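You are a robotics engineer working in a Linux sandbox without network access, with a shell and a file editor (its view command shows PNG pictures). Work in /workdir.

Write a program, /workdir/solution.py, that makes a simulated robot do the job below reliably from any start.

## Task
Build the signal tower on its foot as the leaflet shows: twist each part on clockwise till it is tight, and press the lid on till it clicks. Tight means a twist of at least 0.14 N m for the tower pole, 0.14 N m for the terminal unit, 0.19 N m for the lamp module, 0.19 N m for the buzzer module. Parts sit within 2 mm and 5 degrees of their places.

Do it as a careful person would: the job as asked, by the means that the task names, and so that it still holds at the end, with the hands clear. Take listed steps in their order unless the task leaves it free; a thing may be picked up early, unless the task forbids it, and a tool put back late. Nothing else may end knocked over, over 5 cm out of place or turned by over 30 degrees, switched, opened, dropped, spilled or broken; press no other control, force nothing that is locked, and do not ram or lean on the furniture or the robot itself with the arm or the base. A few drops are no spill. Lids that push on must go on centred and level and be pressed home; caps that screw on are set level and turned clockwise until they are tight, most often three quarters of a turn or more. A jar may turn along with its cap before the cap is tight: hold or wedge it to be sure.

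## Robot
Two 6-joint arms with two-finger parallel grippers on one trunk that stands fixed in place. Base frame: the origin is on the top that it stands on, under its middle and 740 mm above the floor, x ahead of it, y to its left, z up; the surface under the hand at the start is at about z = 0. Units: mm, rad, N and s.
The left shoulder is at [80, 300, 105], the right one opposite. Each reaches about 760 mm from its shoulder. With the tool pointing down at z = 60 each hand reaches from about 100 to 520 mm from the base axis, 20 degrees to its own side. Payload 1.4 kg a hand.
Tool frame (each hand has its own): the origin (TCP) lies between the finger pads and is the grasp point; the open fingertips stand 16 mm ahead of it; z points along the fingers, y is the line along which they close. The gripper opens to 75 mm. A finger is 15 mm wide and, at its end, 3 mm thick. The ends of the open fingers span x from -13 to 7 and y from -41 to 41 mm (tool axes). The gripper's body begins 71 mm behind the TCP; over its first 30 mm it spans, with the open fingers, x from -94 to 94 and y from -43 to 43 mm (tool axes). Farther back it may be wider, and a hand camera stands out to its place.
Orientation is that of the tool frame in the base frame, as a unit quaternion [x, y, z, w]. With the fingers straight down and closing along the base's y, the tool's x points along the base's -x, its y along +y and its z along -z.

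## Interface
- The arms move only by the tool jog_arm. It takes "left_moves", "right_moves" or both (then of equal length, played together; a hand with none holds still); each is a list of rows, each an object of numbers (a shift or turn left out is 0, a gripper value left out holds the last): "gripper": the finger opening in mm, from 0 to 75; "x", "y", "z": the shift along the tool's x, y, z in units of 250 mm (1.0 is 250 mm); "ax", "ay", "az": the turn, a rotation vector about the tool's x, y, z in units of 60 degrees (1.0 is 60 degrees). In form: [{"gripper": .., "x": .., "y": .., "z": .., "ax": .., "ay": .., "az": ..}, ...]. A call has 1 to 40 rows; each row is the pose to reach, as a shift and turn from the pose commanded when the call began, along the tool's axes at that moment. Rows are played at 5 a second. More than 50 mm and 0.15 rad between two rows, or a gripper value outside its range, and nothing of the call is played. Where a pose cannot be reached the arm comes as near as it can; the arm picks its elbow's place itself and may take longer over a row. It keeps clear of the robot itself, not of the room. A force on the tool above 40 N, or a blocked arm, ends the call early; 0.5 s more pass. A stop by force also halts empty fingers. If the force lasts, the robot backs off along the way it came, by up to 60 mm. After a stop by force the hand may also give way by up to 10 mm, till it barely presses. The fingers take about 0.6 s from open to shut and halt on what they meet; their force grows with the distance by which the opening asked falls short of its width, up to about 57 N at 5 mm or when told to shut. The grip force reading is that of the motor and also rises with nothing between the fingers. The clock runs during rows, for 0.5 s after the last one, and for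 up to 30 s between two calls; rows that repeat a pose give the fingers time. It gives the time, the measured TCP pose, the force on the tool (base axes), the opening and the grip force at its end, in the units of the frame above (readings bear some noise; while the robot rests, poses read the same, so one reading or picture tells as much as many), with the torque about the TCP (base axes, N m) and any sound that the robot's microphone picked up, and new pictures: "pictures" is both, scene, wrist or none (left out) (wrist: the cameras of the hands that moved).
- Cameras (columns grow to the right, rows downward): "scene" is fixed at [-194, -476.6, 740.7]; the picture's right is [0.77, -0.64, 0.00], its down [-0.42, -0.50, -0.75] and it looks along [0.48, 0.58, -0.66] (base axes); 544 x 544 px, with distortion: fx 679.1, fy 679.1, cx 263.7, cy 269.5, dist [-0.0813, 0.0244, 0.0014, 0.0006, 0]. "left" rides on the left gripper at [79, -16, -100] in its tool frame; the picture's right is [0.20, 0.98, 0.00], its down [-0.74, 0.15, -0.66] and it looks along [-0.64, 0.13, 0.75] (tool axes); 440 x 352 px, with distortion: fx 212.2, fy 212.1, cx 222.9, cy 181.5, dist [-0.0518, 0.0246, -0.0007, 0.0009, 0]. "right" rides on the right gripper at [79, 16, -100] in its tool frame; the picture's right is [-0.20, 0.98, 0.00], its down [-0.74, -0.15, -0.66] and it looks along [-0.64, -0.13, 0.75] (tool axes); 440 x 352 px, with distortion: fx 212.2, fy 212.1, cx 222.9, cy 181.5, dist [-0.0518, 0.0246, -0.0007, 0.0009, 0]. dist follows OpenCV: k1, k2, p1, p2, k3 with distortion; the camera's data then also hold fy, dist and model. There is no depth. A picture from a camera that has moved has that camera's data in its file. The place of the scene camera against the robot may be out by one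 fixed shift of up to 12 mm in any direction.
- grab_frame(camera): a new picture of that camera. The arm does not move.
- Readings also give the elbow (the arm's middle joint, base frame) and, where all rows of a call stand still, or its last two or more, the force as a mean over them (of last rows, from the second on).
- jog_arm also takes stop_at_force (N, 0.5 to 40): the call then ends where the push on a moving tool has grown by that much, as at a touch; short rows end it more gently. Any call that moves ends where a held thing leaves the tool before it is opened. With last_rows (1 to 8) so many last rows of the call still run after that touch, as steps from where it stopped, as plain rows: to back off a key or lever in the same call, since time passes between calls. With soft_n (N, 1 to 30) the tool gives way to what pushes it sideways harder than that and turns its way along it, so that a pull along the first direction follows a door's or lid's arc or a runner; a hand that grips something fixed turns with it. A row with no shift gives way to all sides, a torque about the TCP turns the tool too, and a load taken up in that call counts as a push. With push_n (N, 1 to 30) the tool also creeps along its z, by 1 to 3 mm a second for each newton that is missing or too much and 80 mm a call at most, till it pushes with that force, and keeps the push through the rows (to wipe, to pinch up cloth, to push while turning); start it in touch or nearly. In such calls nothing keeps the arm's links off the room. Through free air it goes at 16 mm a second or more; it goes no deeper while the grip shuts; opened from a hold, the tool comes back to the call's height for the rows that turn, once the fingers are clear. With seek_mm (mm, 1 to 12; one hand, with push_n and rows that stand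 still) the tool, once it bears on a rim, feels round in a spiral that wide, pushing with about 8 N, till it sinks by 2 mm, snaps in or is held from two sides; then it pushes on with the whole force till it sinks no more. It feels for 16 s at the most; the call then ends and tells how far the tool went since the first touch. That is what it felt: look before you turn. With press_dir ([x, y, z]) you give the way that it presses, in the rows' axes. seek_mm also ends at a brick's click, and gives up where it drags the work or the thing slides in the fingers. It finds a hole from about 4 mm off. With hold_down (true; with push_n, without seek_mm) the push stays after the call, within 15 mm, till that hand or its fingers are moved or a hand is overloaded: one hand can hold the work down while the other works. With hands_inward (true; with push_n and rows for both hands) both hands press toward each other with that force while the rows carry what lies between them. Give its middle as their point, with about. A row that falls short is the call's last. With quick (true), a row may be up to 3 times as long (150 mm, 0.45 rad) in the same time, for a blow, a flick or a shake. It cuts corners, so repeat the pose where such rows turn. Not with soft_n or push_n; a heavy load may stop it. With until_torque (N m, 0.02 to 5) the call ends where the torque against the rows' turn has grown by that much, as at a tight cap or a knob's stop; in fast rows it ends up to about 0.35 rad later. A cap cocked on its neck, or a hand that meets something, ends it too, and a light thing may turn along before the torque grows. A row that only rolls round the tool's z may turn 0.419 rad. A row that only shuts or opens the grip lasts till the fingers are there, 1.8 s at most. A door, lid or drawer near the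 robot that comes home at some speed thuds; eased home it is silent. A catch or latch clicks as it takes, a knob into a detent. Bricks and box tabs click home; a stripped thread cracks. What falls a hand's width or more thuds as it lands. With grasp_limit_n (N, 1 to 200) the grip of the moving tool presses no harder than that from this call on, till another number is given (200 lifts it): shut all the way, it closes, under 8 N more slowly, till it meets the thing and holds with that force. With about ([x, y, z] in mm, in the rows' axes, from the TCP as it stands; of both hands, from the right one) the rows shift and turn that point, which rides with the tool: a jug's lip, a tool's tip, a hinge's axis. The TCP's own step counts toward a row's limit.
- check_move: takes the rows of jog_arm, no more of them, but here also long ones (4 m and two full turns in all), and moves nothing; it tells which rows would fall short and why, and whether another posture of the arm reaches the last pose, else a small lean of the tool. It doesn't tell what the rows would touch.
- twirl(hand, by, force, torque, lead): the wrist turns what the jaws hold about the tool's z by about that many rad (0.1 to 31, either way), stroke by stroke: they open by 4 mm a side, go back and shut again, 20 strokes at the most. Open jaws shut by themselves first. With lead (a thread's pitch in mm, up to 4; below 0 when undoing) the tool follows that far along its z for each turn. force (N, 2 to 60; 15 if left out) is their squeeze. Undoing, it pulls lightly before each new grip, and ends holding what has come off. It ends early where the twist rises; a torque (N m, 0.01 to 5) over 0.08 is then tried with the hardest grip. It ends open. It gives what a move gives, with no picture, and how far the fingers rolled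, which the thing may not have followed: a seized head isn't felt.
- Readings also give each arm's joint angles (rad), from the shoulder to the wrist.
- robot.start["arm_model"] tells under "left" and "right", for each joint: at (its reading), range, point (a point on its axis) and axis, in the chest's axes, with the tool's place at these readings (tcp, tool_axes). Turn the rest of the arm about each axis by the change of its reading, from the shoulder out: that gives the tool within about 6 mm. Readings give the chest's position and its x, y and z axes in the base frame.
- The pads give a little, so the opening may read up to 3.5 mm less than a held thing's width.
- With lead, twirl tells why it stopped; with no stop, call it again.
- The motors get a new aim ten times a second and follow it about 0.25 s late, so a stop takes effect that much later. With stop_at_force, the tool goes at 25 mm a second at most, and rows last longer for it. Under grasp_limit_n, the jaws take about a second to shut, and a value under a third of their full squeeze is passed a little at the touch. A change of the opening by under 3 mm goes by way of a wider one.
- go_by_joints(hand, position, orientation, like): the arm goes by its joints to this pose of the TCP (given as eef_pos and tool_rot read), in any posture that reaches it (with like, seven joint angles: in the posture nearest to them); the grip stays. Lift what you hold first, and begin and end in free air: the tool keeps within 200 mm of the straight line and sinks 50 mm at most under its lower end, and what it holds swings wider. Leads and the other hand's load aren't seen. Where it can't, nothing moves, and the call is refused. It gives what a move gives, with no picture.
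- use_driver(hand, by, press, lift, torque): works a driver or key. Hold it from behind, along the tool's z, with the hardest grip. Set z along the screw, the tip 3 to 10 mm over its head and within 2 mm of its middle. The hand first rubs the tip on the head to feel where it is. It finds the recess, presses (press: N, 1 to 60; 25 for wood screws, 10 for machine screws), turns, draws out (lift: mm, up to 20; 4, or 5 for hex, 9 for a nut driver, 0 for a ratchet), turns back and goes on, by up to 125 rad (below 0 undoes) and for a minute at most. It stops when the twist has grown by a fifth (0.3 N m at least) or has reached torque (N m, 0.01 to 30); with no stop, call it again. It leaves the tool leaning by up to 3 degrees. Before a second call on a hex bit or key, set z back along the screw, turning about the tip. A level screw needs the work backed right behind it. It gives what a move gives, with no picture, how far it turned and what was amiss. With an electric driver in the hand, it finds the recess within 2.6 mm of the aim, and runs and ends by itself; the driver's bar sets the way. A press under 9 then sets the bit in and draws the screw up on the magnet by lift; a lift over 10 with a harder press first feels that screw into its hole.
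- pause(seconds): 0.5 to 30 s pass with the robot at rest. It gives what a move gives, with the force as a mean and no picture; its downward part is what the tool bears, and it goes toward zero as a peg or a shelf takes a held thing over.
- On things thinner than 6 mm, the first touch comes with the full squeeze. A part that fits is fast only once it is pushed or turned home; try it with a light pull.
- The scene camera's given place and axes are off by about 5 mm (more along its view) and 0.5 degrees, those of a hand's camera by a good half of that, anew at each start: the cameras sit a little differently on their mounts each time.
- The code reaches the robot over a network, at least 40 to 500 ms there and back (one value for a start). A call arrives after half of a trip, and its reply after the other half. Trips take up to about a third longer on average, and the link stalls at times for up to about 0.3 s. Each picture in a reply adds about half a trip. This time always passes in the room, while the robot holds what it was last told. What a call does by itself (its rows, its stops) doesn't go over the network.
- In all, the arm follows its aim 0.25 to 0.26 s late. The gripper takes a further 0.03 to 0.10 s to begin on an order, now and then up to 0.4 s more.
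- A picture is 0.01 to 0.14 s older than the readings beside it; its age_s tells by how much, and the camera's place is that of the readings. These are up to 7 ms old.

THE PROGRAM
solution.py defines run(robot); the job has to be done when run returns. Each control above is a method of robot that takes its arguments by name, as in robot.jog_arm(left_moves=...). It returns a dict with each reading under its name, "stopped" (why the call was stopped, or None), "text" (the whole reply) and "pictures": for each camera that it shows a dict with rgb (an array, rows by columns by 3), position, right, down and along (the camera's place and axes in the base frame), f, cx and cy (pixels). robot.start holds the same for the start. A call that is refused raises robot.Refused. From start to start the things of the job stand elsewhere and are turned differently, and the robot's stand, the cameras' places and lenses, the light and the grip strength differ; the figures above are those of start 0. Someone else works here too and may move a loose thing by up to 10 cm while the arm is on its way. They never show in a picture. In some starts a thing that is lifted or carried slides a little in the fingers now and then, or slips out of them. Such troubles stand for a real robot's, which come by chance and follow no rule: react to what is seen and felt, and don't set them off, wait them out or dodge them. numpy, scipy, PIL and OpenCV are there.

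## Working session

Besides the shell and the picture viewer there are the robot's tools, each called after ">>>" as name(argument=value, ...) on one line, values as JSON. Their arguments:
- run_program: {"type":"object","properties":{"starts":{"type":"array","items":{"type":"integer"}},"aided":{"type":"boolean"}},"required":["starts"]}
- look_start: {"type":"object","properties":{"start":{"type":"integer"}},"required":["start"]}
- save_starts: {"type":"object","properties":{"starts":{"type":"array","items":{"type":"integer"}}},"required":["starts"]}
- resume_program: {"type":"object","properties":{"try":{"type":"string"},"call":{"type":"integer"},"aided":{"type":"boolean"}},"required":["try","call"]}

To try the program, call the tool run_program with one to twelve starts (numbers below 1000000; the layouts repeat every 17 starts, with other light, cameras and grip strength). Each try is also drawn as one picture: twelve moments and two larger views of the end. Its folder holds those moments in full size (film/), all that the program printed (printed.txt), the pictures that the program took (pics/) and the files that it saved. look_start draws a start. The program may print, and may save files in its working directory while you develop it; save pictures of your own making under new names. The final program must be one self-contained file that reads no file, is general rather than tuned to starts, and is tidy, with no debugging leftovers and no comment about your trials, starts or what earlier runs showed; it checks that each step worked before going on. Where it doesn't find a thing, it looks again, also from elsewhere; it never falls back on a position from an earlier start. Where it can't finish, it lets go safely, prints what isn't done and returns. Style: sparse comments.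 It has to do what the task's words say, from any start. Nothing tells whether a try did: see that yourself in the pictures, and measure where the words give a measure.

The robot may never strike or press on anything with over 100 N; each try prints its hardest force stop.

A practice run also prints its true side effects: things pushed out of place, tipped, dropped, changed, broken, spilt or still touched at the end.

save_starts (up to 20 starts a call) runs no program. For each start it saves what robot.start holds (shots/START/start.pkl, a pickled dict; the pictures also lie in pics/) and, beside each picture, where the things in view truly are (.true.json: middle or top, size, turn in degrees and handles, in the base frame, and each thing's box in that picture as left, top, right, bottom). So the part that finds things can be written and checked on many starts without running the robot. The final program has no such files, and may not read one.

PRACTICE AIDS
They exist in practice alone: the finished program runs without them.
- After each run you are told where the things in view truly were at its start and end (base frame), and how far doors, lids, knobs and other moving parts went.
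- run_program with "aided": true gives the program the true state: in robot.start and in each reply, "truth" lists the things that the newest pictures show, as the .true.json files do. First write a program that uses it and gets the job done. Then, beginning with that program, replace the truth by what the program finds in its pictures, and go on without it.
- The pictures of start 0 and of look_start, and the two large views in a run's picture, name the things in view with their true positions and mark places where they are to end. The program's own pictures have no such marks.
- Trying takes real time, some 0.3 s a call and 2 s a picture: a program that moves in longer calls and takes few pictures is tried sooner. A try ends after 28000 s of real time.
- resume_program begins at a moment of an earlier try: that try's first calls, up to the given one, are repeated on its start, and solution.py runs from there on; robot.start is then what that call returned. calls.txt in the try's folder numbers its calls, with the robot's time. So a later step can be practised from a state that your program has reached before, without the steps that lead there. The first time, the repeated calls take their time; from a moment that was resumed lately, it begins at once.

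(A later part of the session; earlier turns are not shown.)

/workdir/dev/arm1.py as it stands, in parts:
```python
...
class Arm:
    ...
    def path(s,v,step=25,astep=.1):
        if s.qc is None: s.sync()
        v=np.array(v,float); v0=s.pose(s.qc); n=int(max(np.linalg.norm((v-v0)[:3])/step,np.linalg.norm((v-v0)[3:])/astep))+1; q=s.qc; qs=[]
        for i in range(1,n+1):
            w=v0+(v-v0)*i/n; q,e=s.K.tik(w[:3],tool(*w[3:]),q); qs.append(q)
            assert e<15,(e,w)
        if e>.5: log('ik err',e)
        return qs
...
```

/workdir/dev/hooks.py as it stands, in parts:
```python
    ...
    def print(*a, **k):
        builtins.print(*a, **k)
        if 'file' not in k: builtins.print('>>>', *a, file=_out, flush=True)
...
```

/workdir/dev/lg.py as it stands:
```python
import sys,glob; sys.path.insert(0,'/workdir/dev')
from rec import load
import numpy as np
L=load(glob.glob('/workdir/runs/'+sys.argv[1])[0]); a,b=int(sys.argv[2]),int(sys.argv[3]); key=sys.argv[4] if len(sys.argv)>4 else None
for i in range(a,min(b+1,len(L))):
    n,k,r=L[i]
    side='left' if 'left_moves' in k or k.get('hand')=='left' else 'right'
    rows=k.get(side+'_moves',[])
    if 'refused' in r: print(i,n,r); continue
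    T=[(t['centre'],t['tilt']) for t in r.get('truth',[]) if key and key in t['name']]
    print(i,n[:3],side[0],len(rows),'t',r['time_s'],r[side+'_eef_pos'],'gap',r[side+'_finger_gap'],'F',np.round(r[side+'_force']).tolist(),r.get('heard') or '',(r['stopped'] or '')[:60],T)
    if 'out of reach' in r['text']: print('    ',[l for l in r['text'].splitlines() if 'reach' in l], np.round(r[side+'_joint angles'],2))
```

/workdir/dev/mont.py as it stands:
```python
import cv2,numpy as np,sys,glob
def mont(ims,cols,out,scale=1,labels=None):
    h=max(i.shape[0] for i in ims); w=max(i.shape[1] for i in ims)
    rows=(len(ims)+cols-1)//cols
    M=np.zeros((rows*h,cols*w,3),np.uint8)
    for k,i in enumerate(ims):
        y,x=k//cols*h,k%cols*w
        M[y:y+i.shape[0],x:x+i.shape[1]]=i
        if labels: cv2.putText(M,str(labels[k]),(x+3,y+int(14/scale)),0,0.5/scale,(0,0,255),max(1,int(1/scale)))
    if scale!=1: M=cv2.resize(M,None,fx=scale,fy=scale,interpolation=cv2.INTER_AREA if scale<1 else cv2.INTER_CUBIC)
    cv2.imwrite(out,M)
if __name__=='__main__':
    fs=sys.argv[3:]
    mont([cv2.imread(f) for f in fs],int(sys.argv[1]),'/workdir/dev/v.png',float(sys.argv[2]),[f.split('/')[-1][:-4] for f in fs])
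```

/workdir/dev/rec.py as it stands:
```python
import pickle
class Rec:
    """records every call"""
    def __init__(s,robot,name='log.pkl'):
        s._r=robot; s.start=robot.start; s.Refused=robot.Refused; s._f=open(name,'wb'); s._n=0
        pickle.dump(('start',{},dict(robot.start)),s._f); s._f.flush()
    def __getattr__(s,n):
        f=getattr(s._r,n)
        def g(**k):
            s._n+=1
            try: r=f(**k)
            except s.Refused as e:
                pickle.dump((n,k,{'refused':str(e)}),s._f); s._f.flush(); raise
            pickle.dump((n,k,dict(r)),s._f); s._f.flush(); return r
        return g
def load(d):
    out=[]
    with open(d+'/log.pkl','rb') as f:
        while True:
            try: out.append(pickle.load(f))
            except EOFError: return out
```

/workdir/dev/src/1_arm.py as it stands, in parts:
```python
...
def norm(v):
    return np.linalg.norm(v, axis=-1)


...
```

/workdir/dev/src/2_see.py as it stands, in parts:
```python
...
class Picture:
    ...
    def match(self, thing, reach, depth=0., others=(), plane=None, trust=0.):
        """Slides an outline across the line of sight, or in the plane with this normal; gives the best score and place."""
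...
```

```bash
cd /workdir/dev; rm -f v.png; python3 -c "
import glob,cv2
from mont import mont
F=sorted(glob.glob('/tmp/map??.png'))
mont([cv2.imread(f) for f in F],4,'v.png',1,[f[-6:-4] for f in F])"; grep -A9 start27 /tmp/o1.txt | grep -E 'search' | cut -c1-170
```

```text
[0] search foot [(0.61, [247.0, 71.0]), (0.21, [264.0, -291.0]), (0.19, [49.0, 83.0])]
[0] search lid [(0.63, [254.0, -280.0]), (0.33, [41.0, 93.0]), (0.29, [270.0, 153.0])]
[0] search buzzer [(0.42, [267.0, 154.0]), (0.3, [45.0, 98.0]), (0.17, [456.0, 211.0])]
[0] search terminal unit [(0.35, [50.0, 100.0]), (0.17, [606.0, -372.0]), (0.07, [-32.0, -158.0])]
[0] search pole [(0.14, [167.0, -577.0]), (0.12, [-24.0, -33.0]), (0.06, [61.0, 234.0])]
```

View /workdir/dev/v.png

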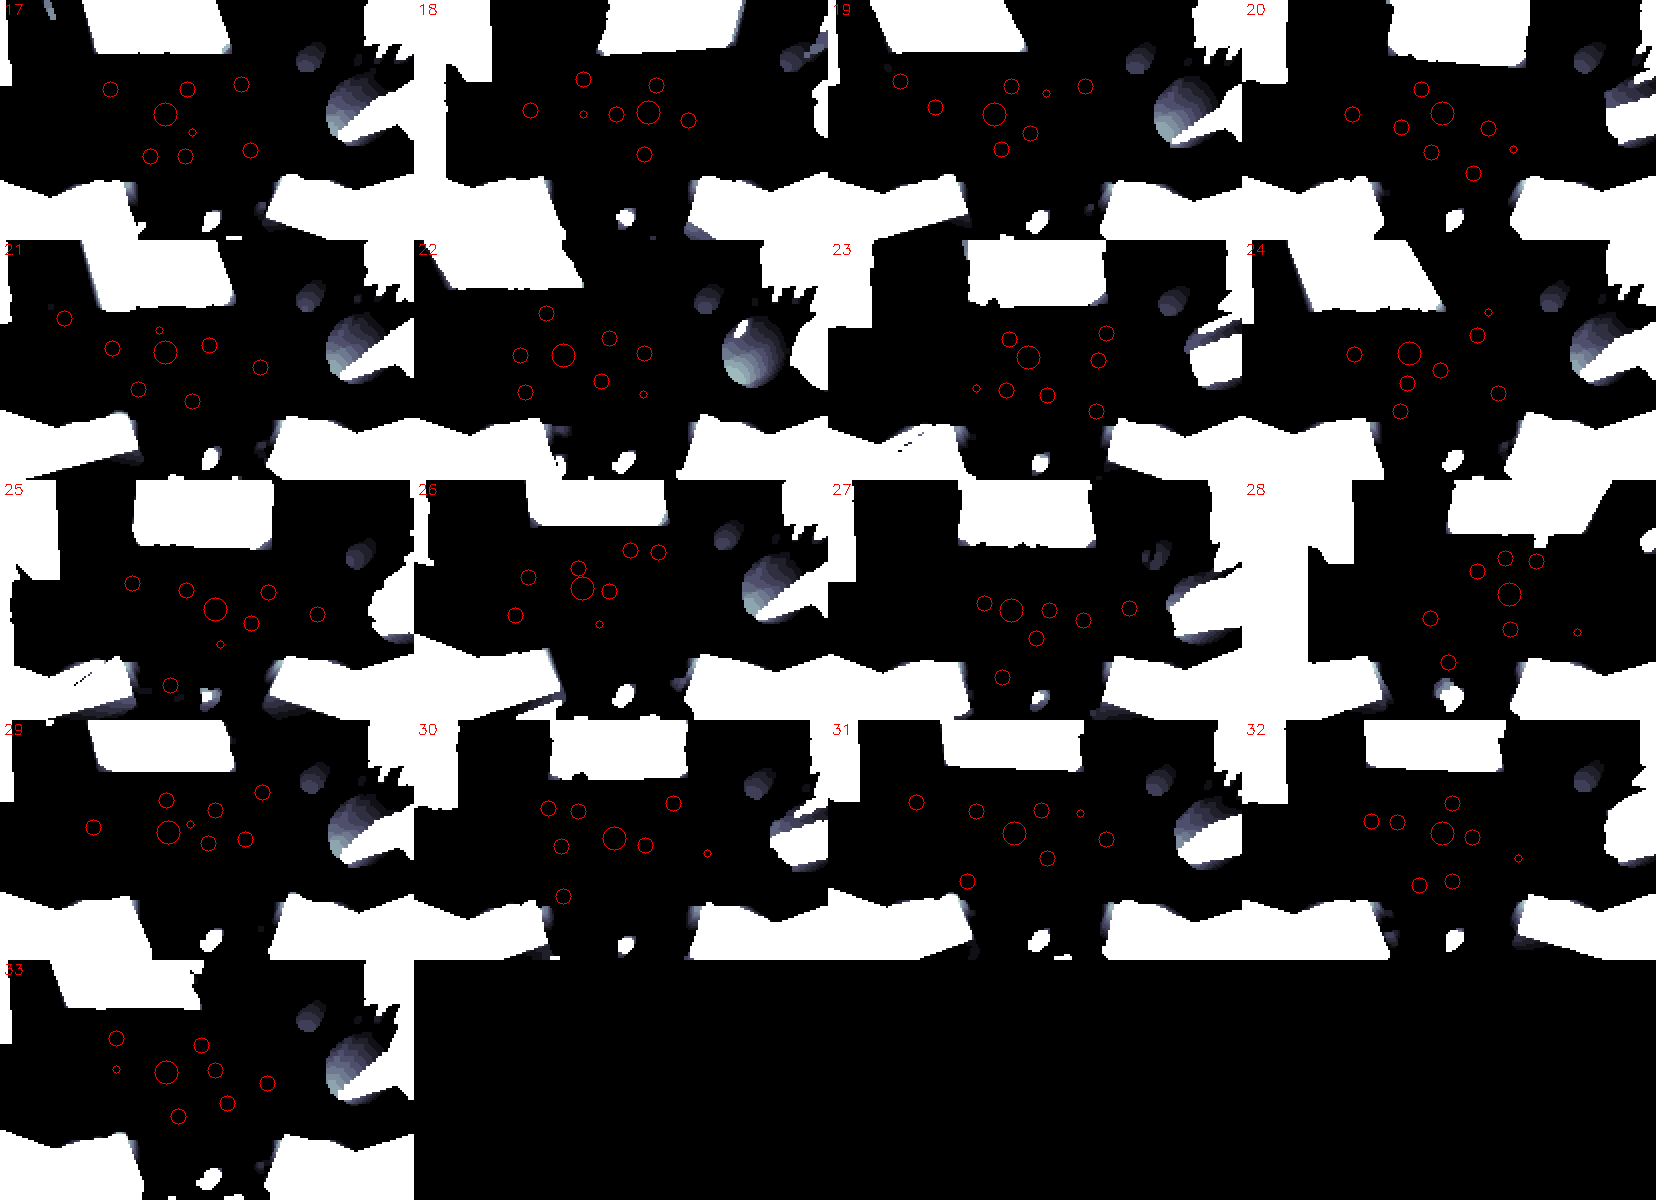

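```bash
cd /workdir; python3 - <<'EOF'
import json,glob
for s in range(17):
    f=glob.glob(f'shots/{s}/pics/*scene*.true.json')
    if not f: continue
    T=json.load(open(f[0])); T=T if isinstance(T,list) else T.get('things',T)
    print(s,[t.get('centre') or t.get('middle') for t in T if 'pole' in t['name']],end='; ')
EOF
grep -E 'search pole|known|>>>' runs/030_start10/notes.txt | cut -c1-250 | head
```

```text
0 [[246.0, 40.0, 30.0]]; 1 [[295.0, 113.0, 30.0]]; 2 [[363.0, -34.0, 30.0]]; 3 [[191.0, -192.0, 30.0]]; 4 [[364.0, 139.0, 30.0]]; 5 [[181.0, -69.0, 30.0]]; 6 [[210.0, 176.0, 30.0]]; 7 [[420.0, -118.0, 30.0]]; 8 [[146.0, -43.0, 30.0]]; 9 [[194.0, 66.0, 30.0]]; 10 [[394.0, 7.0, 30.0]]; 11 [[185.0, -382.0, 30.0]]; 12 [[326.0, 55.0, 30.0]]; 13 [[256.0, -258.0, 30.0]]; 14 [[363.0, -127.0, 30.0]]; 15 [[225.0, -207.0, 30.0]]; 16 [[309.0, 271.0, 30.0]]; [38] search pole [(0.27, [-21.0, 37.0]), (0.19, [64.0, 109.0]), (0.16, [166.0, -588.0])]
[38] known {'green lamp': [249.0, -43.0], 'amber lamp': [165.0, -2.0], 'red lamp': [220.0, -145.0], 'foot': [250.0, 72.0], 'lid': [256.0, -282.0], 'buzzer': [270.0, 155.0], 'terminal unit': [48.0, 100.0], 'pole': [-27.0, 28.0]}
>>> pole: no hand can take it there
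>>> pole: the arm fell short
>>> pole: the arm fell short
>>> pole: the arm fell short
>>> pole: the arm fell short
>>> Done: 0
```

>>> run_program(starts=[2,6,8,9,10,16], aided=true)

```text
start 2: the program ran to its end; ended at 1672 s after 742 calls; force stops 0; side effects: none; picture: runs/036_start2/film.png
truly, at the start (base frame, mm): tower pole middle [363.0, -34.0, 30.0], turned 38.0 degrees; terminal unit middle [386.0, 69.0, 21.0], turned -154.0 degrees; lamp module middle [386.0, -150.0, 21.0], turned 62.0 degrees; lamp module middle [399.0, 399.0, 21.0], turned 96.0 degrees; lamp module middle [197.0, 101.0, 21.0], turned 58.0 degrees; buzzer module middle [322.0, 296.0, 21.0], turned -48.0 degrees; tower lid middle [245.0, 14.0, 8.0], turned -13.0 degrees; small maze ring middle [456.0, -311.0, 9.0], turned -30.0 degrees; leaflet middle [573.0, 220.0, 133.0], turned -89.0 degrees; brass nut middle [445.0, -450.0, 8.0], turned -90.0 degrees; clear cover middle [295.0, -430.0, 22.0], turned -70.0 degrees; cover rest middle [295.0, -430.0, 6.0], turned -90.0 degrees; ring binder middle [530.0, 620.0, 159.0], turned -90.0 degrees; leaflet middle [591.0, -680.0, 133.0], turned -90.0 degrees
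truly, at the end (base frame, mm): tower pole middle [300.0, 120.0, 44.0], turned 151.0 degrees; terminal unit middle [300.0, 124.0, 94.0], turned -146.0 degrees; lamp module middle [386.0, -150.0, 21.0], turned 62.0 degrees; lamp module middle [399.0, 399.0, 21.0], turned 96.0 degrees; lamp module middle [197.0, 101.0, 21.0], turned 58.0 degrees; buzzer module middle [322.0, 296.0, 21.0], turned -48.0 degrees; tower lid middle [245.0, 14.0, 8.0], turned -13.0 degrees; clear cover middle [295.0, -430.0, 22.0], turned -70.0 degrees; cover rest middle [295.0, -430.0, 6.0], turned -90.0 degrees; brass nut middle [445.0, -450.0, 8.0], turned -90.0 degrees; small maze ring middle [456.0, -311.0, 9.0], turned -30.0 degrees; leaflet middle [585.0, 238.0, 133.0], turned -87.0 degrees; ring binder middle [530.0, 620.0, 159.0], turned -90.0 degrees
terminal unit: stopped in row 2 (left hand): the held thing left the tool; the commanded pose is now the measured one
terminal unit: no hand can take it to the tower
terminal unit: it is not where it was
terminal unit: it is nowhere to be seen
terminal unit: the tower is not to be seen
terminal unit: it does not go on
terminal unit: it does not go on
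terminal unit: it does not get tight
terminal unit: no hand can take it to the tower
terminal unit: the fingers missed it
Not done: terminal unit, green lamp, amber lamp, red lamp, buzzer, lid

start 6: the program ran to its end; ended at 681 s after 352 calls; force stops 0; side effects: none; picture: runs/036_start6/film.png
truly, at the start (base frame, mm): tower pole middle [210.0, 176.0, 30.0], turned 45.0 degrees; terminal unit middle [187.0, -38.0, 21.0], turned -28.0 degrees; lamp module middle [289.0, -190.0, 21.0], turned -85.0 degrees; lamp module middle [355.0, 76.0, 21.0], turned -76.0 degrees; lamp module middle [138.0, -184.0, 21.0], turned 28.0 degrees; buzzer module middle [201.0, 85.0, 21.0], turned 19.0 degrees; tower lid middle [370.0, -215.0, 8.0], turned -98.0 degrees; small maze ring middle [456.0, -411.0, 9.0], turned -30.0 degrees; ring binder middle [530.0, 520.0, 159.0], turned -90.0 degrees; clear cover middle [295.0, -530.0, 22.0], turned -70.0 degrees; cover rest middle [295.0, -530.0, 6.0], turned -90.0 degrees; brass nut middle [445.0, -550.0, 8.0], turned -90.0 degrees; leaflet middle [539.0, -9.0, 133.0], turned -89.0 degrees
truly, at the end (base frame, mm): terminal unit middle [300.0, 20.0, 85.0], turned 104.0 degrees; lamp module middle [300.0, 20.0, 122.0], turned -94.0 degrees; lamp module middle [300.0, 20.0, 158.0], turned -179.0 degrees; lamp module middle [300.0, 20.0, 194.0], turned 84.0 degrees; buzzer module middle [300.0, 20.0, 230.0], turned -37.0 degrees; tower lid middle [300.0, 20.0, 254.0], turned -60.0 degrees; clear cover middle [295.0, -530.0, 22.0], turned -70.0 degrees; cover rest middle [295.0, -530.0, 6.0], turned -90.0 degrees; small maze ring middle [456.0, -411.0, 9.0], turned -30.0 degrees; brass nut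 middle [445.0, -550.0, 8.0], turned -90.0 degrees; ring binder middle [530.0, 520.0, 159.0], turned -90.0 degrees
red lamp: the arm fell short
red lamp: the arm fell short
red lamp: the arm fell short
The tower is built.

start 8: the program ran to its end; ended at 849 s after 441 calls; force stops 0; side effects: none; picture: runs/036_start8/film.png
truly, at the start (base frame, mm): tower pole middle [146.0, -43.0, 30.0], turned -86.0 degrees; terminal unit middle [330.0, 218.0, 21.0], turned 45.0 degrees; lamp module middle [235.0, -336.0, 21.0], turned -1.0 degrees; lamp module middle [307.0, 57.0, 21.0], turned -26.0 degrees; lamp module middle [302.0, -188.0, 21.0], turned -13.0 degrees; ring binder middle [480.0, 470.0, 159.0], turned -90.0 degrees; small maze ring middle [406.0, -461.0, 9.0], turned -30.0 degrees; leaflet middle [522.0, 1.0, 133.0], turned -91.0 degrees; clear cover middle [245.0, -580.0, 22.0], turned -70.0 degrees; cover rest middle [245.0, -580.0, 6.0], turned -90.0 degrees
truly, at the end (base frame, mm): terminal unit middle [250.0, -30.0, 85.0], turned 86.0 degrees; lamp module middle [250.0, -30.0, 122.0], turned 68.0 degrees; lamp module middle [250.0, -30.0, 158.0], turned -37.0 degrees; lamp module middle [250.0, -30.0, 194.0], turned -21.0 degrees; buzzer module middle [250.0, -30.0, 230.0], turned -69.0 degrees; tower lid middle [250.0, -30.0, 254.0], turned 91.0 degrees; clear cover middle [245.0, -580.0, 22.0], turned -70.0 degrees; cover rest middle [245.0, -580.0, 6.0], turned -90.0 degrees; small maze ring middle [406.0, -461.0, 9.0], turned -30.0 degrees; ring binder middle [480.0, 470.0, 159.0], turned -90.0 degrees; brass nut middle [395.0, -600.0, 8.0], turned -90.0 degrees
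terminal unit: the tower is not to be seen
amber lamp: it is not where it was
The tower is built.

start 9: the program ran to its end; ended at 819 s after 457 calls; force stops 0; side effects: none; picture: runs/036_start9/film.png
truly, at the start (base frame, mm): tower pole middle [194.0, 66.0, 30.0], turned 78.0 degrees; terminal unit middle [332.0, 281.0, 21.0], turned 12.0 degrees; lamp module middle [361.0, 134.0, 21.0], turned 136.0 degrees; lamp module middle [292.0, 39.0, 21.0], turned -173.0 degrees; lamp module middle [417.0, -21.0, 21.0], turned 50.0 degrees; buzzer module middle [216.0, 319.0, 21.0], turned -18.0 degrees; tower lid middle [412.0, -106.0, 8.0], turned 68.0 degrees; small maze ring middle [456.0, -311.0, 9.0], turned -30.0 degrees; brass nut middle [445.0, -450.0, 8.0], turned -90.0 degrees; clear cover middle [295.0, -430.0, 22.0], turned -70.0 degrees; cover rest middle [295.0, -430.0, 6.0], turned -90.0 degrees; leaflet middle [575.0, 70.0, 133.0], turned -88.0 degrees; ring binder middle [530.0, 620.0, 159.0], turned -90.0 degrees; leaflet middle [591.0, -680.0, 133.0], turned -90.0 degrees
truly, at the end (base frame, mm): tower pole middle [300.0, 120.0, 44.0], turned -138.0 degrees; terminal unit middle [300.0, 120.0, 85.0], turned 57.0 degrees; lamp module middle [300.0, 120.0, 122.0], turned -3.0 degrees; lamp module middle [300.0, 120.0, 158.0], turned 152.0 degrees; lamp module middle [300.0, 120.0, 194.0], turned 36.0 degrees; buzzer module middle [300.0, 120.0, 230.0], turned -149.0 degrees; tower lid middle [300.0, 120.0, 254.0], turned 98.0 degrees; clear cover middle [295.0, -430.0, 22.0], turned -70.0 degrees; cover rest middle [295.0, -430.0, 6.0], turned -90.0 degrees; brass nut middle [445.0, -450.0, 8.0], turned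 -90.0 degrees; small maze ring middle [456.0, -311.0, 9.0], turned -30.0 degrees; ring binder middle [530.0, 620.0, 159.0], turned -90.0 degrees
terminal unit: stopped in row 6 (left hand): the held thing left the tool; the commanded pose is now the measured one
The tower is built.

start 10: the program ran to its end; ended at 940 s after 425 calls; force stops 0; side effects: none; picture: runs/036_start10/film.png
truly, at the start (base frame, mm): tower pole middle [394.0, 7.0, 30.0], turned 96.0 degrees; terminal unit middle [50.0, 99.0, 21.0], turned 82.0 degrees; lamp module middle [249.0, -44.0, 21.0], turned 174.0 degrees; lamp module middle [166.0, -3.0, 21.0], turned 13.0 degrees; lamp module middle [220.0, -145.0, 21.0], turned 150.0 degrees; buzzer module middle [270.0, 153.0, 21.0], turned 157.0 degrees; tower lid middle [255.0, -282.0, 8.0], turned -173.0 degrees; small maze ring middle [406.0, -361.0, 9.0], turned -30.0 degrees; brass nut middle [395.0, -500.0, 8.0], turned -90.0 degrees; clear cover middle [245.0, -480.0, 22.0], turned -70.0 degrees; cover rest middle [245.0, -480.0, 6.0], turned -90.0 degrees; ring binder middle [480.0, 570.0, 159.0], turned -90.0 degrees; leaflet middle [525.0, 19.0, 133.0], turned -91.0 degrees
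truly, at the end (base frame, mm): tower pole middle [250.0, 70.0, 44.0], turned 144.0 degrees; terminal unit middle [250.0, 70.0, 85.0], turned 133.0 degrees; lamp module middle [250.0, 70.0, 122.0], turned 145.0 degrees; lamp module middle [250.0, 70.0, 158.0], turned -28.0 degrees; lamp module middle [250.0, 70.0, 194.0], turned 139.0 degrees; buzzer module middle [250.0, 70.0, 230.0], turned 138.0 degrees; tower lid middle [250.0, 70.0, 254.0], turned -78.0 degrees; clear cover middle [245.0, -480.0, 22.0], turned -70.0 degrees; cover rest middle [245.0, -480.0, 6.0], turned -90.0 degrees; small maze ring middle [406.0, -361.0, 9.0], turned -30.0 degrees; brass nut middle [395.0, -500.0, 8.0], turned -90.0 degrees; ring binder middle [480.0, 570.0, 159.0], turned -90.0 degrees
pole: no hand can take it to the tower
pole: no hand can take it to the tower
pole: it has been moved
pole: it has been moved
pole: no hand can take it to the tower
The tower is built.

start 16: the program ran to its end; ended at 795 s after 437 calls; force stops 0; side effects: none; picture: runs/036_start16/film.png
truly, at the start (base frame, mm): tower pole middle [309.0, 271.0, 30.0], turned -173.0 degrees; terminal unit middle [404.0, 271.0, 21.0], turned 64.0 degrees; lamp module middle [208.0, -62.0, 21.0], turned 54.0 degrees; lamp module middle [169.0, 83.0, 21.0], turned -54.0 degrees; lamp module middle [265.0, -182.0, 21.0], turned -160.0 degrees; buzzer module middle [382.0, 13.0, 21.0], turned -17.0 degrees; tower lid middle [306.0, -26.0, 8.0], turned -171.0 degrees; small maze ring middle [456.0, -311.0, 9.0], turned -30.0 degrees; leaflet middle [578.0, 209.0, 133.0], turned -91.0 degrees; brass nut middle [445.0, -450.0, 8.0], turned -90.0 degrees; clear cover middle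 [295.0, -430.0, 22.0], turned -70.0 degrees; cover rest middle [295.0, -430.0, 6.0], turned -90.0 degrees; ring binder middle [530.0, 620.0, 159.0], turned -90.0 degrees; leaflet middle [591.0, -680.0, 133.0], turned -90.0 degrees
truly, at the end (base frame, mm): tower pole middle [300.0, 120.0, 44.0], turned -91.0 degrees; terminal unit middle [300.0, 120.0, 85.0], turned 107.0 degrees; lamp module middle [300.0, 120.0, 122.0], turned 26.0 degrees; lamp module middle [300.0, 120.0, 158.0], turned -99.0 degrees; lamp module middle [300.0, 120.0, 194.0], turned -163.0 degrees; buzzer module middle [300.0, 120.0, 230.0], turned -101.0 degrees; tower lid middle [300.0, 120.0, 254.0], turned -161.0 degrees; clear cover middle [295.0, -430.0, 22.0], turned -70.0 degrees; cover rest middle [295.0, -430.0, 6.0], turned -90.0 degrees; brass nut middle [445.0, -450.0, 8.0], turned -90.0 degrees; small maze ring middle [456.0, -311.0, 9.0], turned -30.0 degrees; leaflet middle [578.0, 209.0, 133.0], turned -91.0 degrees; ring binder middle [530.0, 620.0, 159.0], turned -90.0 degrees
The tower is built.
```

```bash
cd /workdir; grep -vE 'stroke|  step|tower 0|follow' runs/036_start2/notes.txt | sed -n '16,75p' | cut -c1-165; python3 - <<'EOF'
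import sys; sys.path.insert(0,'dev')
from rec import load
L=load('runs/036_start2'); last=None
for i,(n,k,r) in enumerate(L):
    for t in r.get('truth',[]):
        if t['name']=='leaflet' and t['centre'][1]>0 and t['centre']!=last: print(i,t['centre']); last=t['centre']
EOF
```

```text
[68] offset [-0.3 -0.3  4.2] [-0.1  0.6] | true [300.0, 120.0, 48.0] yaw 151.0 tilt 0
[119] on tower pole 0.62 [-0.7  1.   0.1] | true [300.0, 120.0, 44.0] yaw 151.0 tilt 0
[120] plan terminal unit 2.7 left [ 0.    0.22 -1.47] [ 2.46  1.45 -2.63] None
[120] route 0.15 18.7 0.0 [18.7 25.8] 1.4 1.1
[122] locate terminal unit 0.73 [-0.   1.  -0.9] False | true [386.0, 69.0, 21.0] yaw -154.0 tilt 0
[124] locate terminal unit 0.69 [-0.9 -2.7 -0.3] False | true [386.0, 69.0, 21.0] yaw -154.0 tilt 0
[131] route 0.15 16.6 0.0 [16.6 21.4] 3.1 2.9
>>> terminal unit: stopped in row 2 (left hand): the held thing left the tool; the commanded pose is now the measured one
[137] route 0.15 28.2 0.0 [34.7 28.2] 1.6 1.5
[139] route 0.15 28.2 0.0 [28.2 32.3] 2.2 2.1
[141] search terminal unit [(0.19, [441.0, 114.0]), (0.13, [298.0, -231.0]), (0.13, [631.0, -271.0])]
[141] route 0.15 29.9 0.0 [32.6 29.9] 1.8 1.7
[143] route 0.15 29.8 0.0 [29.8 30. ] 2.1 2.1
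[145] search terminal unit [(0.29, [456.0, 102.0]), (0.17, [641.0, -268.0]), (0.15, [298.0, -230.0])]
[145] plan terminal unit inf left [-0.56   inf -3.14] [13.94 -2.21 -2.87] None
>>> terminal unit: no hand can take it to the tower
[148] route 0.15 28.2 0.0 [42.  36.9] 2.5 2.4
[150] route 0.15 37.0 0.0 [37.  47.2] 2.3 2.2
[152] search terminal unit [(0.14, [459.0, 101.0]), (0.1, [529.0, 39.0]), (0.09, [505.0, 59.0])]
[152] route 0.15 36.0 0.0 [47.2 56.2] 2.6 2.6
[154] route 0 43.7 0.0 [56.2 68. ] 1.9 1.9
[156] search terminal unit [(0.15, [456.0, 103.0]), (0.14, [512.0, 59.0]), (0.11, [431.0, 512.0])]
[156] route 0 35.8 0.0 [68.  35.8] 0.8 0.8
[158] route 0 36.6 0.0 [36.6 56.9] 1.5 1.5
[160] search terminal unit [(0.16, [647.0, -290.0]), (0.14, [453.0, 103.0]), (0.14, [508.0, 60.0])]
[160] route 0.15 40.6 0.0 [56.4 43.2] 1.9 1.8
[162] route 0 38.5 0.0 [43.9 56. ] 2.3 2.3
[164] search terminal unit [(0.16, [647.0, -290.0]), (0.15, [453.0, 104.0]), (0.14, [508.0, 60.0])]
[164] route 0 41.7 0.0 [56. 54.] 2.1 2.1
[165] route 0.15 -22.0 0.0 [-22.   52.4] 1.5 1.3
[167] route 0 50.8 0.0 [52.4 52.6] 1.8 1.8
[169] search terminal unit [(0.18, [506.0, 62.0]), (0.15, [453.0, 104.0]), (0.12, [365.0, 509.0])]
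[169] route 0 51.6 0.0 [51.6 68. ] 2.8 2.8
[171] route 0 53.5 0.0 [68. 62.] 2.3 2.3
[173] search terminal unit [(0.15, [454.0, 103.0]), (0.13, [434.0, 511.0]), (0.12, [365.0, 509.0])]
[173] route 0 -25.0 1.8 [ 62. -25.] 1.1 1.1
[174] route 0.15 29.2 0.0 [50.  37.4] 2.0 2.0
[176] route 0 25.5 2.5 [40.6 39.6] 2.4 2.4
[178] search terminal unit [(0.19, [509.0, 60.0]), (0.15, [457.0, 102.0]), (0.12, [366.0, 509.0])]
[178] route 0 31.4 0.0 [43.3 31.4] 2.1 2.1
[180] route 0 30.6 0.0 [30.6 55.9] 2.0 2.0
[182] search terminal unit [(0.18, [-51.0, 55.0]), (0.15, [454.0, 103.0]), (0.12, [-76.0, -373.0])]
[182] route 0 28.9 0.0 [56.8 28.9] 0.9 0.9
[184] route 0.15 28.9 0.0 [28.9 30.2] 1.9 1.6
[186] search terminal unit [(0.15, [454.0, 103.0]), (0.12, [366.0, 509.0]), (0.1, [80.0, -236.0])]
[186] route 0 30.5 0.0 [30.5 37.6] 0.6 0.6
[188] route 0.15 29.9 0.0 [37.3 29.9] 2.0 1.9
[190] search terminal unit [(0.2, [509.0, 60.0]), (0.15, [453.0, 103.0]), (0.12, [366.0, 509.0])]
[190] route 0.15 28.8 0.0 [29.9 44.3] 1.5 1.5
[192] route 0.15 32.2 0.0 [50.2 32.2] 1.8 1.7
[194] search terminal unit [(0.15, [453.0, 103.0]), (0.12, [366.0, 509.0]), (0.1, [414.0, 496.0])]
[194] route 0.15 31.0 0.0 [33.2 54. ] 2.3 2.1
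[195] route 0 -25.0 0.0 [-25.   55.7] 1.8 1.8
[197] route 0 33.6 0.0 [53.5 33.6] 2.0 2.0
[199] search terminal unit [(0.15, [453.0, 103.0]), (0.14, [324.0, 609.0]), (0.12, [367.0, 509.0])]
[199] route 0 -25.0 0.0 [ 33.6 -25. ] 2.3 2.3
[200] route 0.15 28.2 0.0 [54.  28.2] 1.4 1.3
[202] route 0.15 33.9 0.0 [33.9 54. ] 1.9 1.8
[204] search terminal unit [(0.2, [504.0, 58.0]), (0.16, [453.0, 104.0]), (0.14, [324.0, 609.0])]
[204] route 0 30.0 0.0 [54. 30.] 1.4 1.4
0 [573.0, 220.0, 133.0]
222 [585.0, 238.0, 133.0]
```

```bash
cd /workdir; python3 dev/lg.py 036_start2 128 137 terminal | cut -c1-220; python3 dev/lg.py 036_start2 204 226 terminal | cut -c1-220; grep -vE 'stroke|  step|tower 0|follow|route|search' runs/036_start2/notes.txt | sed -n '18,60p' | cut -c1-165
```

```text
128 jog l 3 t 294.9 [383.8, 69.5, 25.9] gap 49.3 F [-3.0, 3.0, -1.0]   [([385.0, 69.0, 21.0], 0)]
129 jog l 3 t 296.2 [383.9, 69.4, 25.9] gap 48.7 F [-3.0, 2.0, -0.0]   [([385.0, 69.0, 21.0], 0)]
130 jog l 1 t 297.1 [383.9, 69.4, 25.9] gap 48.7 F [-3.0, 2.0, -0.0]   [([385.0, 69.0, 21.0], 0)]
131 jog l 4 t 298.8 [384.5, 70.5, 75.2] gap 50.4 F [-1.0, 0.0, -2.0]   [([386.0, 68.0, 44.0], 3)]
132 jog l 34 t 299.9 [381.0, 68.8, 79.1] gap 0.0 F [-3.0, 1.0, -1.0]  stopped in row 2 (left hand): the held thing left the tool;  [([459.0, 100.0, 28.0], 145)]
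133 go_ l 0 t 300.9 [381.5, 68.3, 79.0] gap 0.0 F [-1.0, 0.0, -0.0]   [([459.0, 100.0, 28.0], 145)]
134 jog l 3 t 302.2 [381.3, 68.3, 79.1] gap 0.0 F [-0.0, 1.0, -0.0]   [([459.0, 100.0, 28.0], 145)]
135 jog l 1 t 303.1 [381.5, 68.0, 79.1] gap 0.0 F [-0.0, -1.0, -0.0]   [([459.0, 100.0, 28.0], 145)]
136 jog l 3 t 304.8 [381.4, 67.8, 79.1] gap 72.5 F [-0.0, -1.0, 1.0]   [([459.0, 100.0, 28.0], 145)]
137 jog l 5 t 306.7 [391.7, 59.8, 121.8] gap 72.5 F [-6.0, 4.0, -4.0]   [([459.0, 100.0, 28.0], 145)]
204 jog l 1 t 495.5 [338.4, 279.4, 152.2] gap 75.0 F [1.0, -2.0, 2.0]   [([459.0, 100.0, 28.0], 145)]
205 jog l 17 t 501.1 [251.3, 362.4, 159.0] gap 75.0 F [2.0, -1.0, 2.0]   [([459.0, 100.0, 28.0], 145)]
206 jog l 1 t 502.1 [251.4, 362.5, 159.0] gap 75.0 F [1.0, -1.0, 1.0]   [([459.0, 100.0, 28.0], 145)]
207 jog l 19 t 506.7 [360.9, 375.8, 108.0] gap 75.0 F [-4.0, -2.0, -2.0]   [([459.0, 100.0, 28.0], 145)]
208 jog l 1 t 507.6 [361.1, 375.9, 108.3] gap 75.0 F [-3.0, -2.0, -2.0]   [([459.0, 100.0, 28.0], 145)]
209 jog l 28 t 515.5 [382.2, 132.2, 102.1] gap 75.0 F [0.0, 1.0, 2.0]   [([459.0, 100.0, 28.0], 145)]
210 jog l 1 t 516.4 [383.1, 132.7, 102.4] gap 75.0 F [1.0, 0.0, 3.0]   [([459.0, 100.0, 28.0], 145)]
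211 jog l 7 t 518.6 [387.3, 56.4, 155.2] gap 75.0 F [-4.0, 4.0, -3.0]   [([459.0, 100.0, 28.0], 145)]
212 jog l 1 t 519.5 [386.3, 57.7, 154.9] gap 75.0 F [-3.0, 4.0, -2.0]   [([459.0, 100.0, 28.0], 145)]
213 jog l 25 t 526.9 [176.1, 428.5, 124.0] gap 75.0 F [2.0, 2.0, 2.0]   [([459.0, 100.0, 28.0], 145)]
214 jog l 1 t 527.8 [176.7, 428.7, 123.8] gap 75.0 F [1.0, 2.0, 2.0]   [([459.0, 100.0, 28.0], 145)]
215 jog l 25 t 533.6 [159.8, 495.1, 129.8] gap 75.0 F [0.0, -3.0, -2.0]   [([459.0, 100.0, 28.0], 145)]
216 jog l 1 t 534.5 [160.0, 495.5, 129.9] gap 75.0 F [-1.0, -2.0, -2.0]   [([459.0, 100.0, 28.0], 145)]
217 jog l 19 t 540.8 [369.1, 115.6, 145.9] gap 75.0 F [-3.0, 3.0, -2.0]   [([459.0, 100.0, 28.0], 145)]
218 jog l 1 t 541.7 [369.5, 115.2, 146.2] gap 75.0 F [-4.0, 2.0, -2.0]   [([459.0, 100.0, 28.0], 145)]
219 jog l 10 t 544.8 [376.3, 16.9, 197.3] gap 75.0 F [-4.0, 6.0, -3.0]   [([459.0, 100.0, 28.0], 145)]
220 jog l 1 t 545.6 [376.5, 16.8, 197.4] gap 75.0 F [-4.0, 5.0, -3.0]   [([459.0, 100.0, 28.0], 145)]
221 jog l 16 t 554.7 [205.0, 355.3, 152.2] gap 75.0 F [2.0, -0.0, 2.0]   [([459.0, 100.0, 28.0], 145)]
222 jog r 24 t 560.3 [500.8, 64.0, 102.9] gap 72.0 F [-7.0, -5.0, -0.0]   [([469.0, 101.0, 21.0], 180)]
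223 jog r 1 t 561.2 [499.9, 64.9, 102.0] gap 72.0 F [-6.0, -4.0, -2.0]   [([469.0, 101.0, 21.0], 180)]
224 jog r 1 t 562.3 [498.7, 66.5, 102.6] gap 72.0 F [3.0, 2.0, 1.0]   [([469.0, 101.0, 21.0], 180)]
225 jog r 3 t 563.6 [498.4, 66.7, 102.6] gap 72.0 F [4.0, 2.0, 0.0]   [([469.0, 101.0, 21.0], 180)]
226 jog r 5 t 565.3 [478.6, 43.5, 127.7] gap 72.0 F [4.0, 4.0, 1.0]   [([469.0, 101.0, 21.0], 180)]
[223] locate terminal unit 0.2 False False | true [469.0, 101.0, 21.0] yaw 11.0 tilt 180
>>> terminal unit: it is not where it was
>>> terminal unit: it is nowhere to be seen
[294] plan terminal unit 6.1 left [0.84 2.52 0.2 ] [ 3.55  0.67 -1.97] None
[296] locate terminal unit 0.34 [ 1.5 -3.6 -0.3] False | true [469.0, 101.0, 21.0] yaw 11.0 tilt 180
[298] locate terminal unit 0.49 [ 0.4  0.8 -0.1] False | true [469.0, 101.0, 21.0] yaw 11.0 tilt 180
>>> terminal unit: the tower is not to be seen
[319] plan terminal unit 3.5 left [ 0.7   0.31 -1.28] [ 3.2   0.73 -2.03] None
[321] locate terminal unit 0.35 [ 1.   0.6 -2.3] False | true [167.0, -95.0, 21.0] yaw -73.0 tilt 180
[323] locate terminal unit 0.39 [-0.5 -1.8  1.4] False | true [167.0, -95.0, 21.0] yaw -73.0 tilt 180
[331] offset [-4.5 -2.8 41.8] [ 1.3 -0.1] | true [298.0, 120.0, 126.0] yaw 42.0 tilt 179
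[334] offset [-0.2 -0.4 24.6] [0.6 0. ] | true [302.0, 122.0, 109.0] yaw 42.0 tilt 179
[338] offset [ 0.4  0.7 15.3] [-0.1  0.3] | true [302.0, 123.0, 100.0] yaw 42.0 tilt 178
[340] offset [0.2 2.3 9.6] [-0.2  0.1] | true [302.0, 124.0, 94.0] yaw 42.0 tilt 178
[344] offset [ 0.1 -1.2 15.6] [-0.2  0.5] | true [302.0, 121.0, 100.0] yaw 42.0 tilt 178
[346] offset [ 0.5 -0.6  9.6] [-0.4  0.3] | true [302.0, 122.0, 94.0] yaw 42.0 tilt 178
[352] offset [ 1.9  0.6 15.5] [ 0.1 -0.2] | true [304.0, 123.0, 100.0] yaw 42.0 tilt 178
[359] offset [ 1.3  1.4 15.1] [ 0.3 -0.3] | true [303.0, 124.0, 100.0] yaw 42.0 tilt 178
[361] offset [1.2 3.7 9.4] [ 0.1 -0.5] | true [303.0, 126.0, 94.0] yaw 42.0 tilt 178
[367] offset [-2.3 -1.9 14.7] [0.1 0.1] | true [299.0, 120.0, 100.0] yaw 42.0 tilt 179
[369] offset [-2.4 -0.7  9.4] [-0.2 -0.2] | true [299.0, 121.0, 94.0] yaw 42.0 tilt 178
[372] offset [ 2.6  3.3 14.8] [ 0.3 -0.1] | true [304.0, 125.0, 100.0] yaw 42.0 tilt 179
[374] offset [3.6 3.1 9.5] [-0.6 -0. ] | true [305.0, 125.0, 94.0] yaw 42.0 tilt 178
[382] offset [-4.4 -2.3 13.3] [0.1 0. ] | true [298.0, 120.0, 98.0] yaw 42.0 tilt 179
[384] offset [-3.2 -3.8 16.9] [ 0.3 -0.6] | true [299.0, 119.0, 101.0] yaw 42.0 tilt 179
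[386] offset [-2.7 -2.2  9.3] [-0.6  0.1] | true [298.0, 120.0, 94.0] yaw 42.0 tilt 178
[389] offset [-1.9  0.1 14.3] [ 0.5 -0.2] | true [300.0, 122.0, 99.0] yaw 42.0 tilt 179
[394] offset [-2.   1.3 16.4] [ 0.2 -0.1] | true [300.0, 124.0, 101.0] yaw 42.0 tilt 179
[396] offset [-0.7  1.1  9.3] [0.  0.1] | true [301.0, 123.0, 94.0] yaw 42.0 tilt 179
[398] offset [ 1.4 -1.3 15.2] [ 0.2 -0.2] | true [303.0, 121.0, 100.0] yaw 42.0 tilt 179
[400] offset [ 1.4 -0.4  9.4] [-0.4  0.1] | true [303.0, 122.0, 94.0] yaw 42.0 tilt 178
[408] offset [ 3.5  4.9 15.3] [ 0.3 -0.3] | true [306.0, 127.0, 100.0] yaw 42.0 tilt 179
[413] offset [ 3.2  5.8 15.6] [ 0.4 -0.2] | true [305.0, 128.0, 100.0] yaw 42.0 tilt 179
[416] offset [ 4.5  5.2 15.4] [0.4 0.1] | true [306.0, 127.0, 100.0] yaw 42.0 tilt 179
[418] offset [4.6 5.6 9.7] [-0.5  0.3] | true [306.0, 128.0, 94.0] yaw 42.0 tilt 178
[426] offset [-4.4 -7.1 15.4] [ 0.3 -0.1] | true [297.0, 115.0, 100.0] yaw 42.0 tilt 179
[431] offset [-5.7 -5.6 16.1] [ 0.4 -0.4] | true [296.0, 117.0, 101.0] yaw 42.0 tilt 179
[433] offset [-5.2 -3.8  9.5] [-0.5  0.1] | true [296.0, 118.0, 94.0] yaw 42.0 tilt 178
>>> terminal unit: it does not go on
[448] plan terminal unit 3.0 left [ 0.28  0.05 -1.28] [ 2.9   0.91 -2.15] None
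[450] locate terminal unit 0.46 [-2.8  5.3  1.2] False | true [164.0, -97.0, 21.0] yaw -68.0 tilt 180
[452] locate terminal unit 0.4 [-1.2 -0.   0.6] False | true [164.0, -97.0, 21.0] yaw -68.0 tilt 180
[462] offset [-1.3 -0.6 42.6] [0.6 1.3] | true [303.0, 124.0, 123.0] yaw 60.0 tilt 178
```

```bash
cd /workdir/dev; rm -f v.png; python3 fits.py 036_start2 look 139 141 143 145 150 152
```

```text
(no output)
```

View /workdir/dev/v.png

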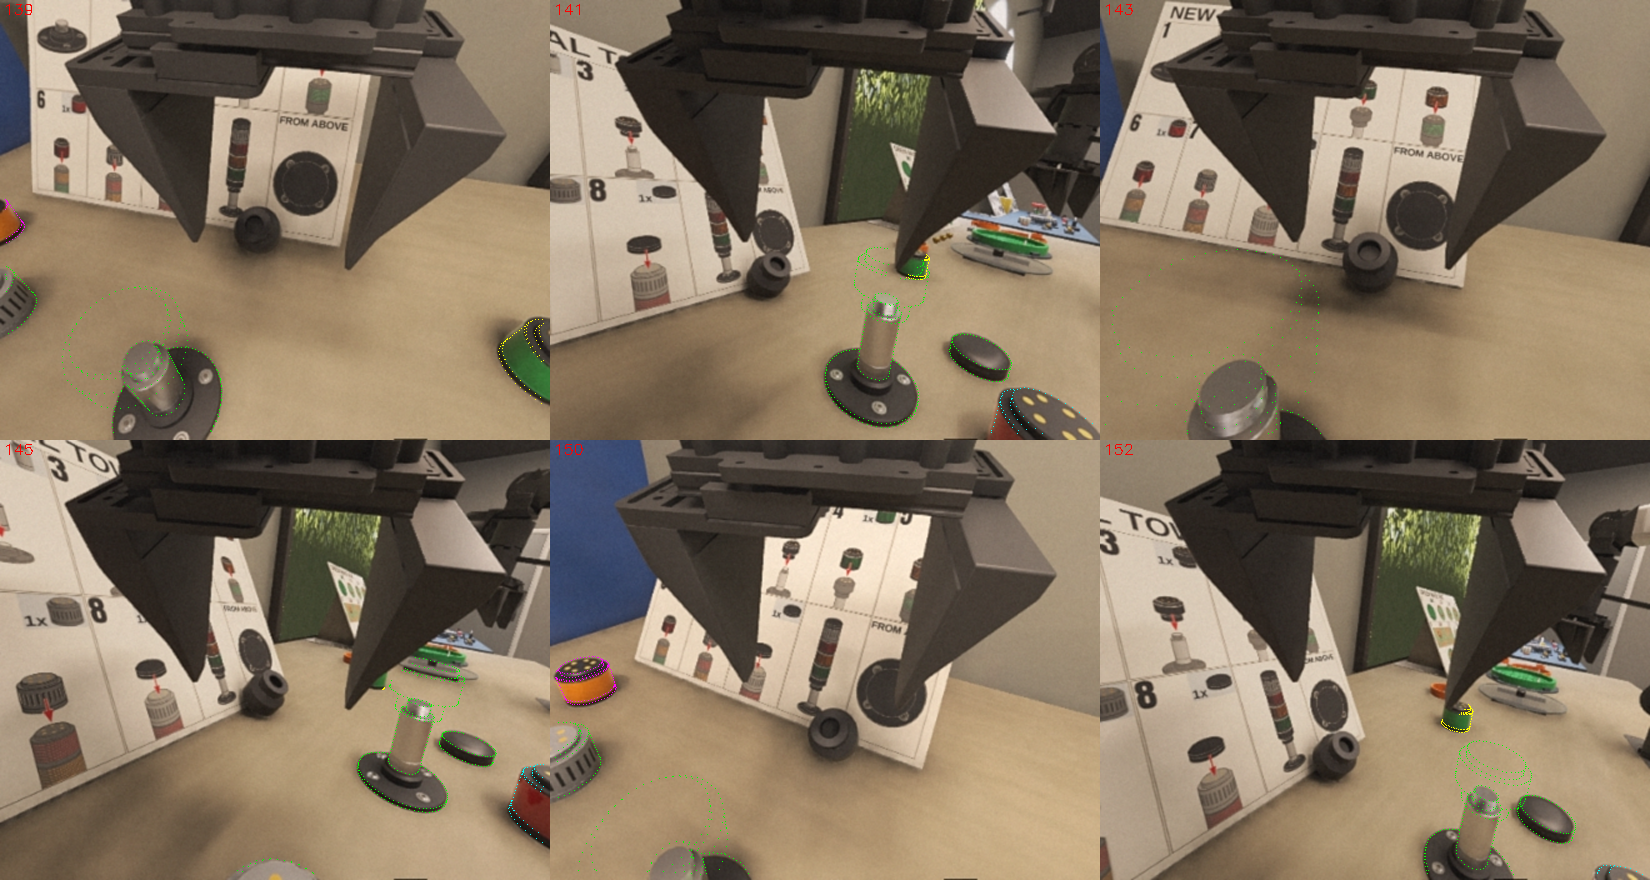

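```bash
cd /workdir; cat > dev/slips.py <<'EOF'
import sys,glob; sys.path.insert(0,'/workdir/dev')
from rec import load
import numpy as np
from scipy.spatial.transform import Rotation as Ro
for d in sorted(sum([glob.glob('/workdir/runs/'+p) for p in sys.argv[1:]],[])):
    L=load(d); out=[]
    for side in ('left','right'):
        ref=None
        for i,(n,k,r) in enumerate(L):
            if 'truth' not in r: continue
            p=np.array(r[side+'_eef_pos']); R=Ro.from_quat(r[side+'_tool_rot']).as_matrix(); gap=r[side+'_finger_gap']
            if r.get('stopped') and 'left the tool' in r['stopped'] and side+' hand' in r['stopped']: out.append((i,'LEFT',ref and ref[0],p.round().tolist(),gap))
            if r[side+'_grip_force']<8 or gap>55 or gap<10: ref=None; continue
            T=min(r['truth'],key=lambda t:np.linalg.norm(t['centre']-p)); z=(T['centre']-p)[2]
            if ref and ref[0]==T['name'] and z-ref[1]<-7 and np.linalg.norm((p-ref[2])[:2])<8: out.append((i,'slid',T['name'],round(z-ref[1]),round(p[2])))
            ref=(T['name'],z,p)
    print(d[14:],sorted(out,key=lambda o:o[0]))
EOF
python3 dev/slips.py '027*' '028*' '030*' '036*' | cut -c1-260; grep -H follow runs/0{27,28,30,36}*/notes.txt | python3 -c "
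import sys,re,numpy as np
for l in sys.stdin:
    m=re.match(r'runs/(\S+)/notes.txt:\[(\d+)\] follow (.*?) \[.*?\] \[.*?\] \[(.*?)\]',l)
    if m:
        v=np.array(m.group(4).split(),float)
        if np.linalg.norm(v)>3.5: print(m.group(1),m.group(2),m.group(3),v)
"
```

```text
027_start0 [(300, 'slid', 'lamp module', -7, 205)]
028_start2 []
028_start3 []
028_start4 [(145, 'LEFT', 'terminal unit', [187.0, 205.0, 83.0], 0.0)]
028_start5 []
030_start1 [(220, 'LEFT', 'terminal unit', [331.0, -75.0, 104.0], 0.0)]
030_start10 []
030_start11 []
030_start12 []
030_start13 [(352, 'slid', 'lamp module', -7, 137), (433, 'slid', 'lamp module', -8, 213)]
030_start14 []
030_start15 []
030_start16 []
030_start6 []
030_start7 []
030_start8 []
030_start9 []
036_start10 []
036_start16 []
036_start2 [(132, 'LEFT', None, [381.0, 69.0, 79.0], 0.0)]
036_start6 [(177, 'slid', 'lamp module', -10, 136), (275, 'slid', 'lamp module', -10, 209)]
036_start8 [(290, 'slid', 'lamp module', -8, 158), (318, 'slid', 'lamp module', -8, 195)]
036_start9 [(79, 'slid', 'tower pole', -8, 54), (91, 'slid', 'tower pole', -8, 53), (109, 'slid', 'tower pole', -8, 52), (207, 'LEFT', None, [296.0, 104.0, 91.0], 0.0)]
027_start0 50 pole [ 0.  -0.7 -6.8]
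028_start2 115 terminal unit [ -0.7  -3.4 -11.6]
028_start2 350 buzzer [14.2  0.7  6.2]
028_start2 353 buzzer [  4.9   0.3 -16. ]
028_start3 285 buzzer [ 0.4 -2.1  4.8]
028_start3 306 buzzer [-3.6 -0.5 -5.4]
028_start4 324 terminal unit [  0.1   0.2 -10.5]
028_start5 109 terminal unit [-0.3 -2.6 -9.9]
028_start5 288 buzzer [-1.2  0.4  6.2]
028_start5 301 buzzer [-4.8 -2.2 -5.4]
036_start2 588 terminal unit [  5.9   7.3 -17.3]
036_start8 109 terminal unit [ -0.   -0.3 -17.9]
036_start8 271 amber lamp [-0.1 -0.8 -7. ]
```

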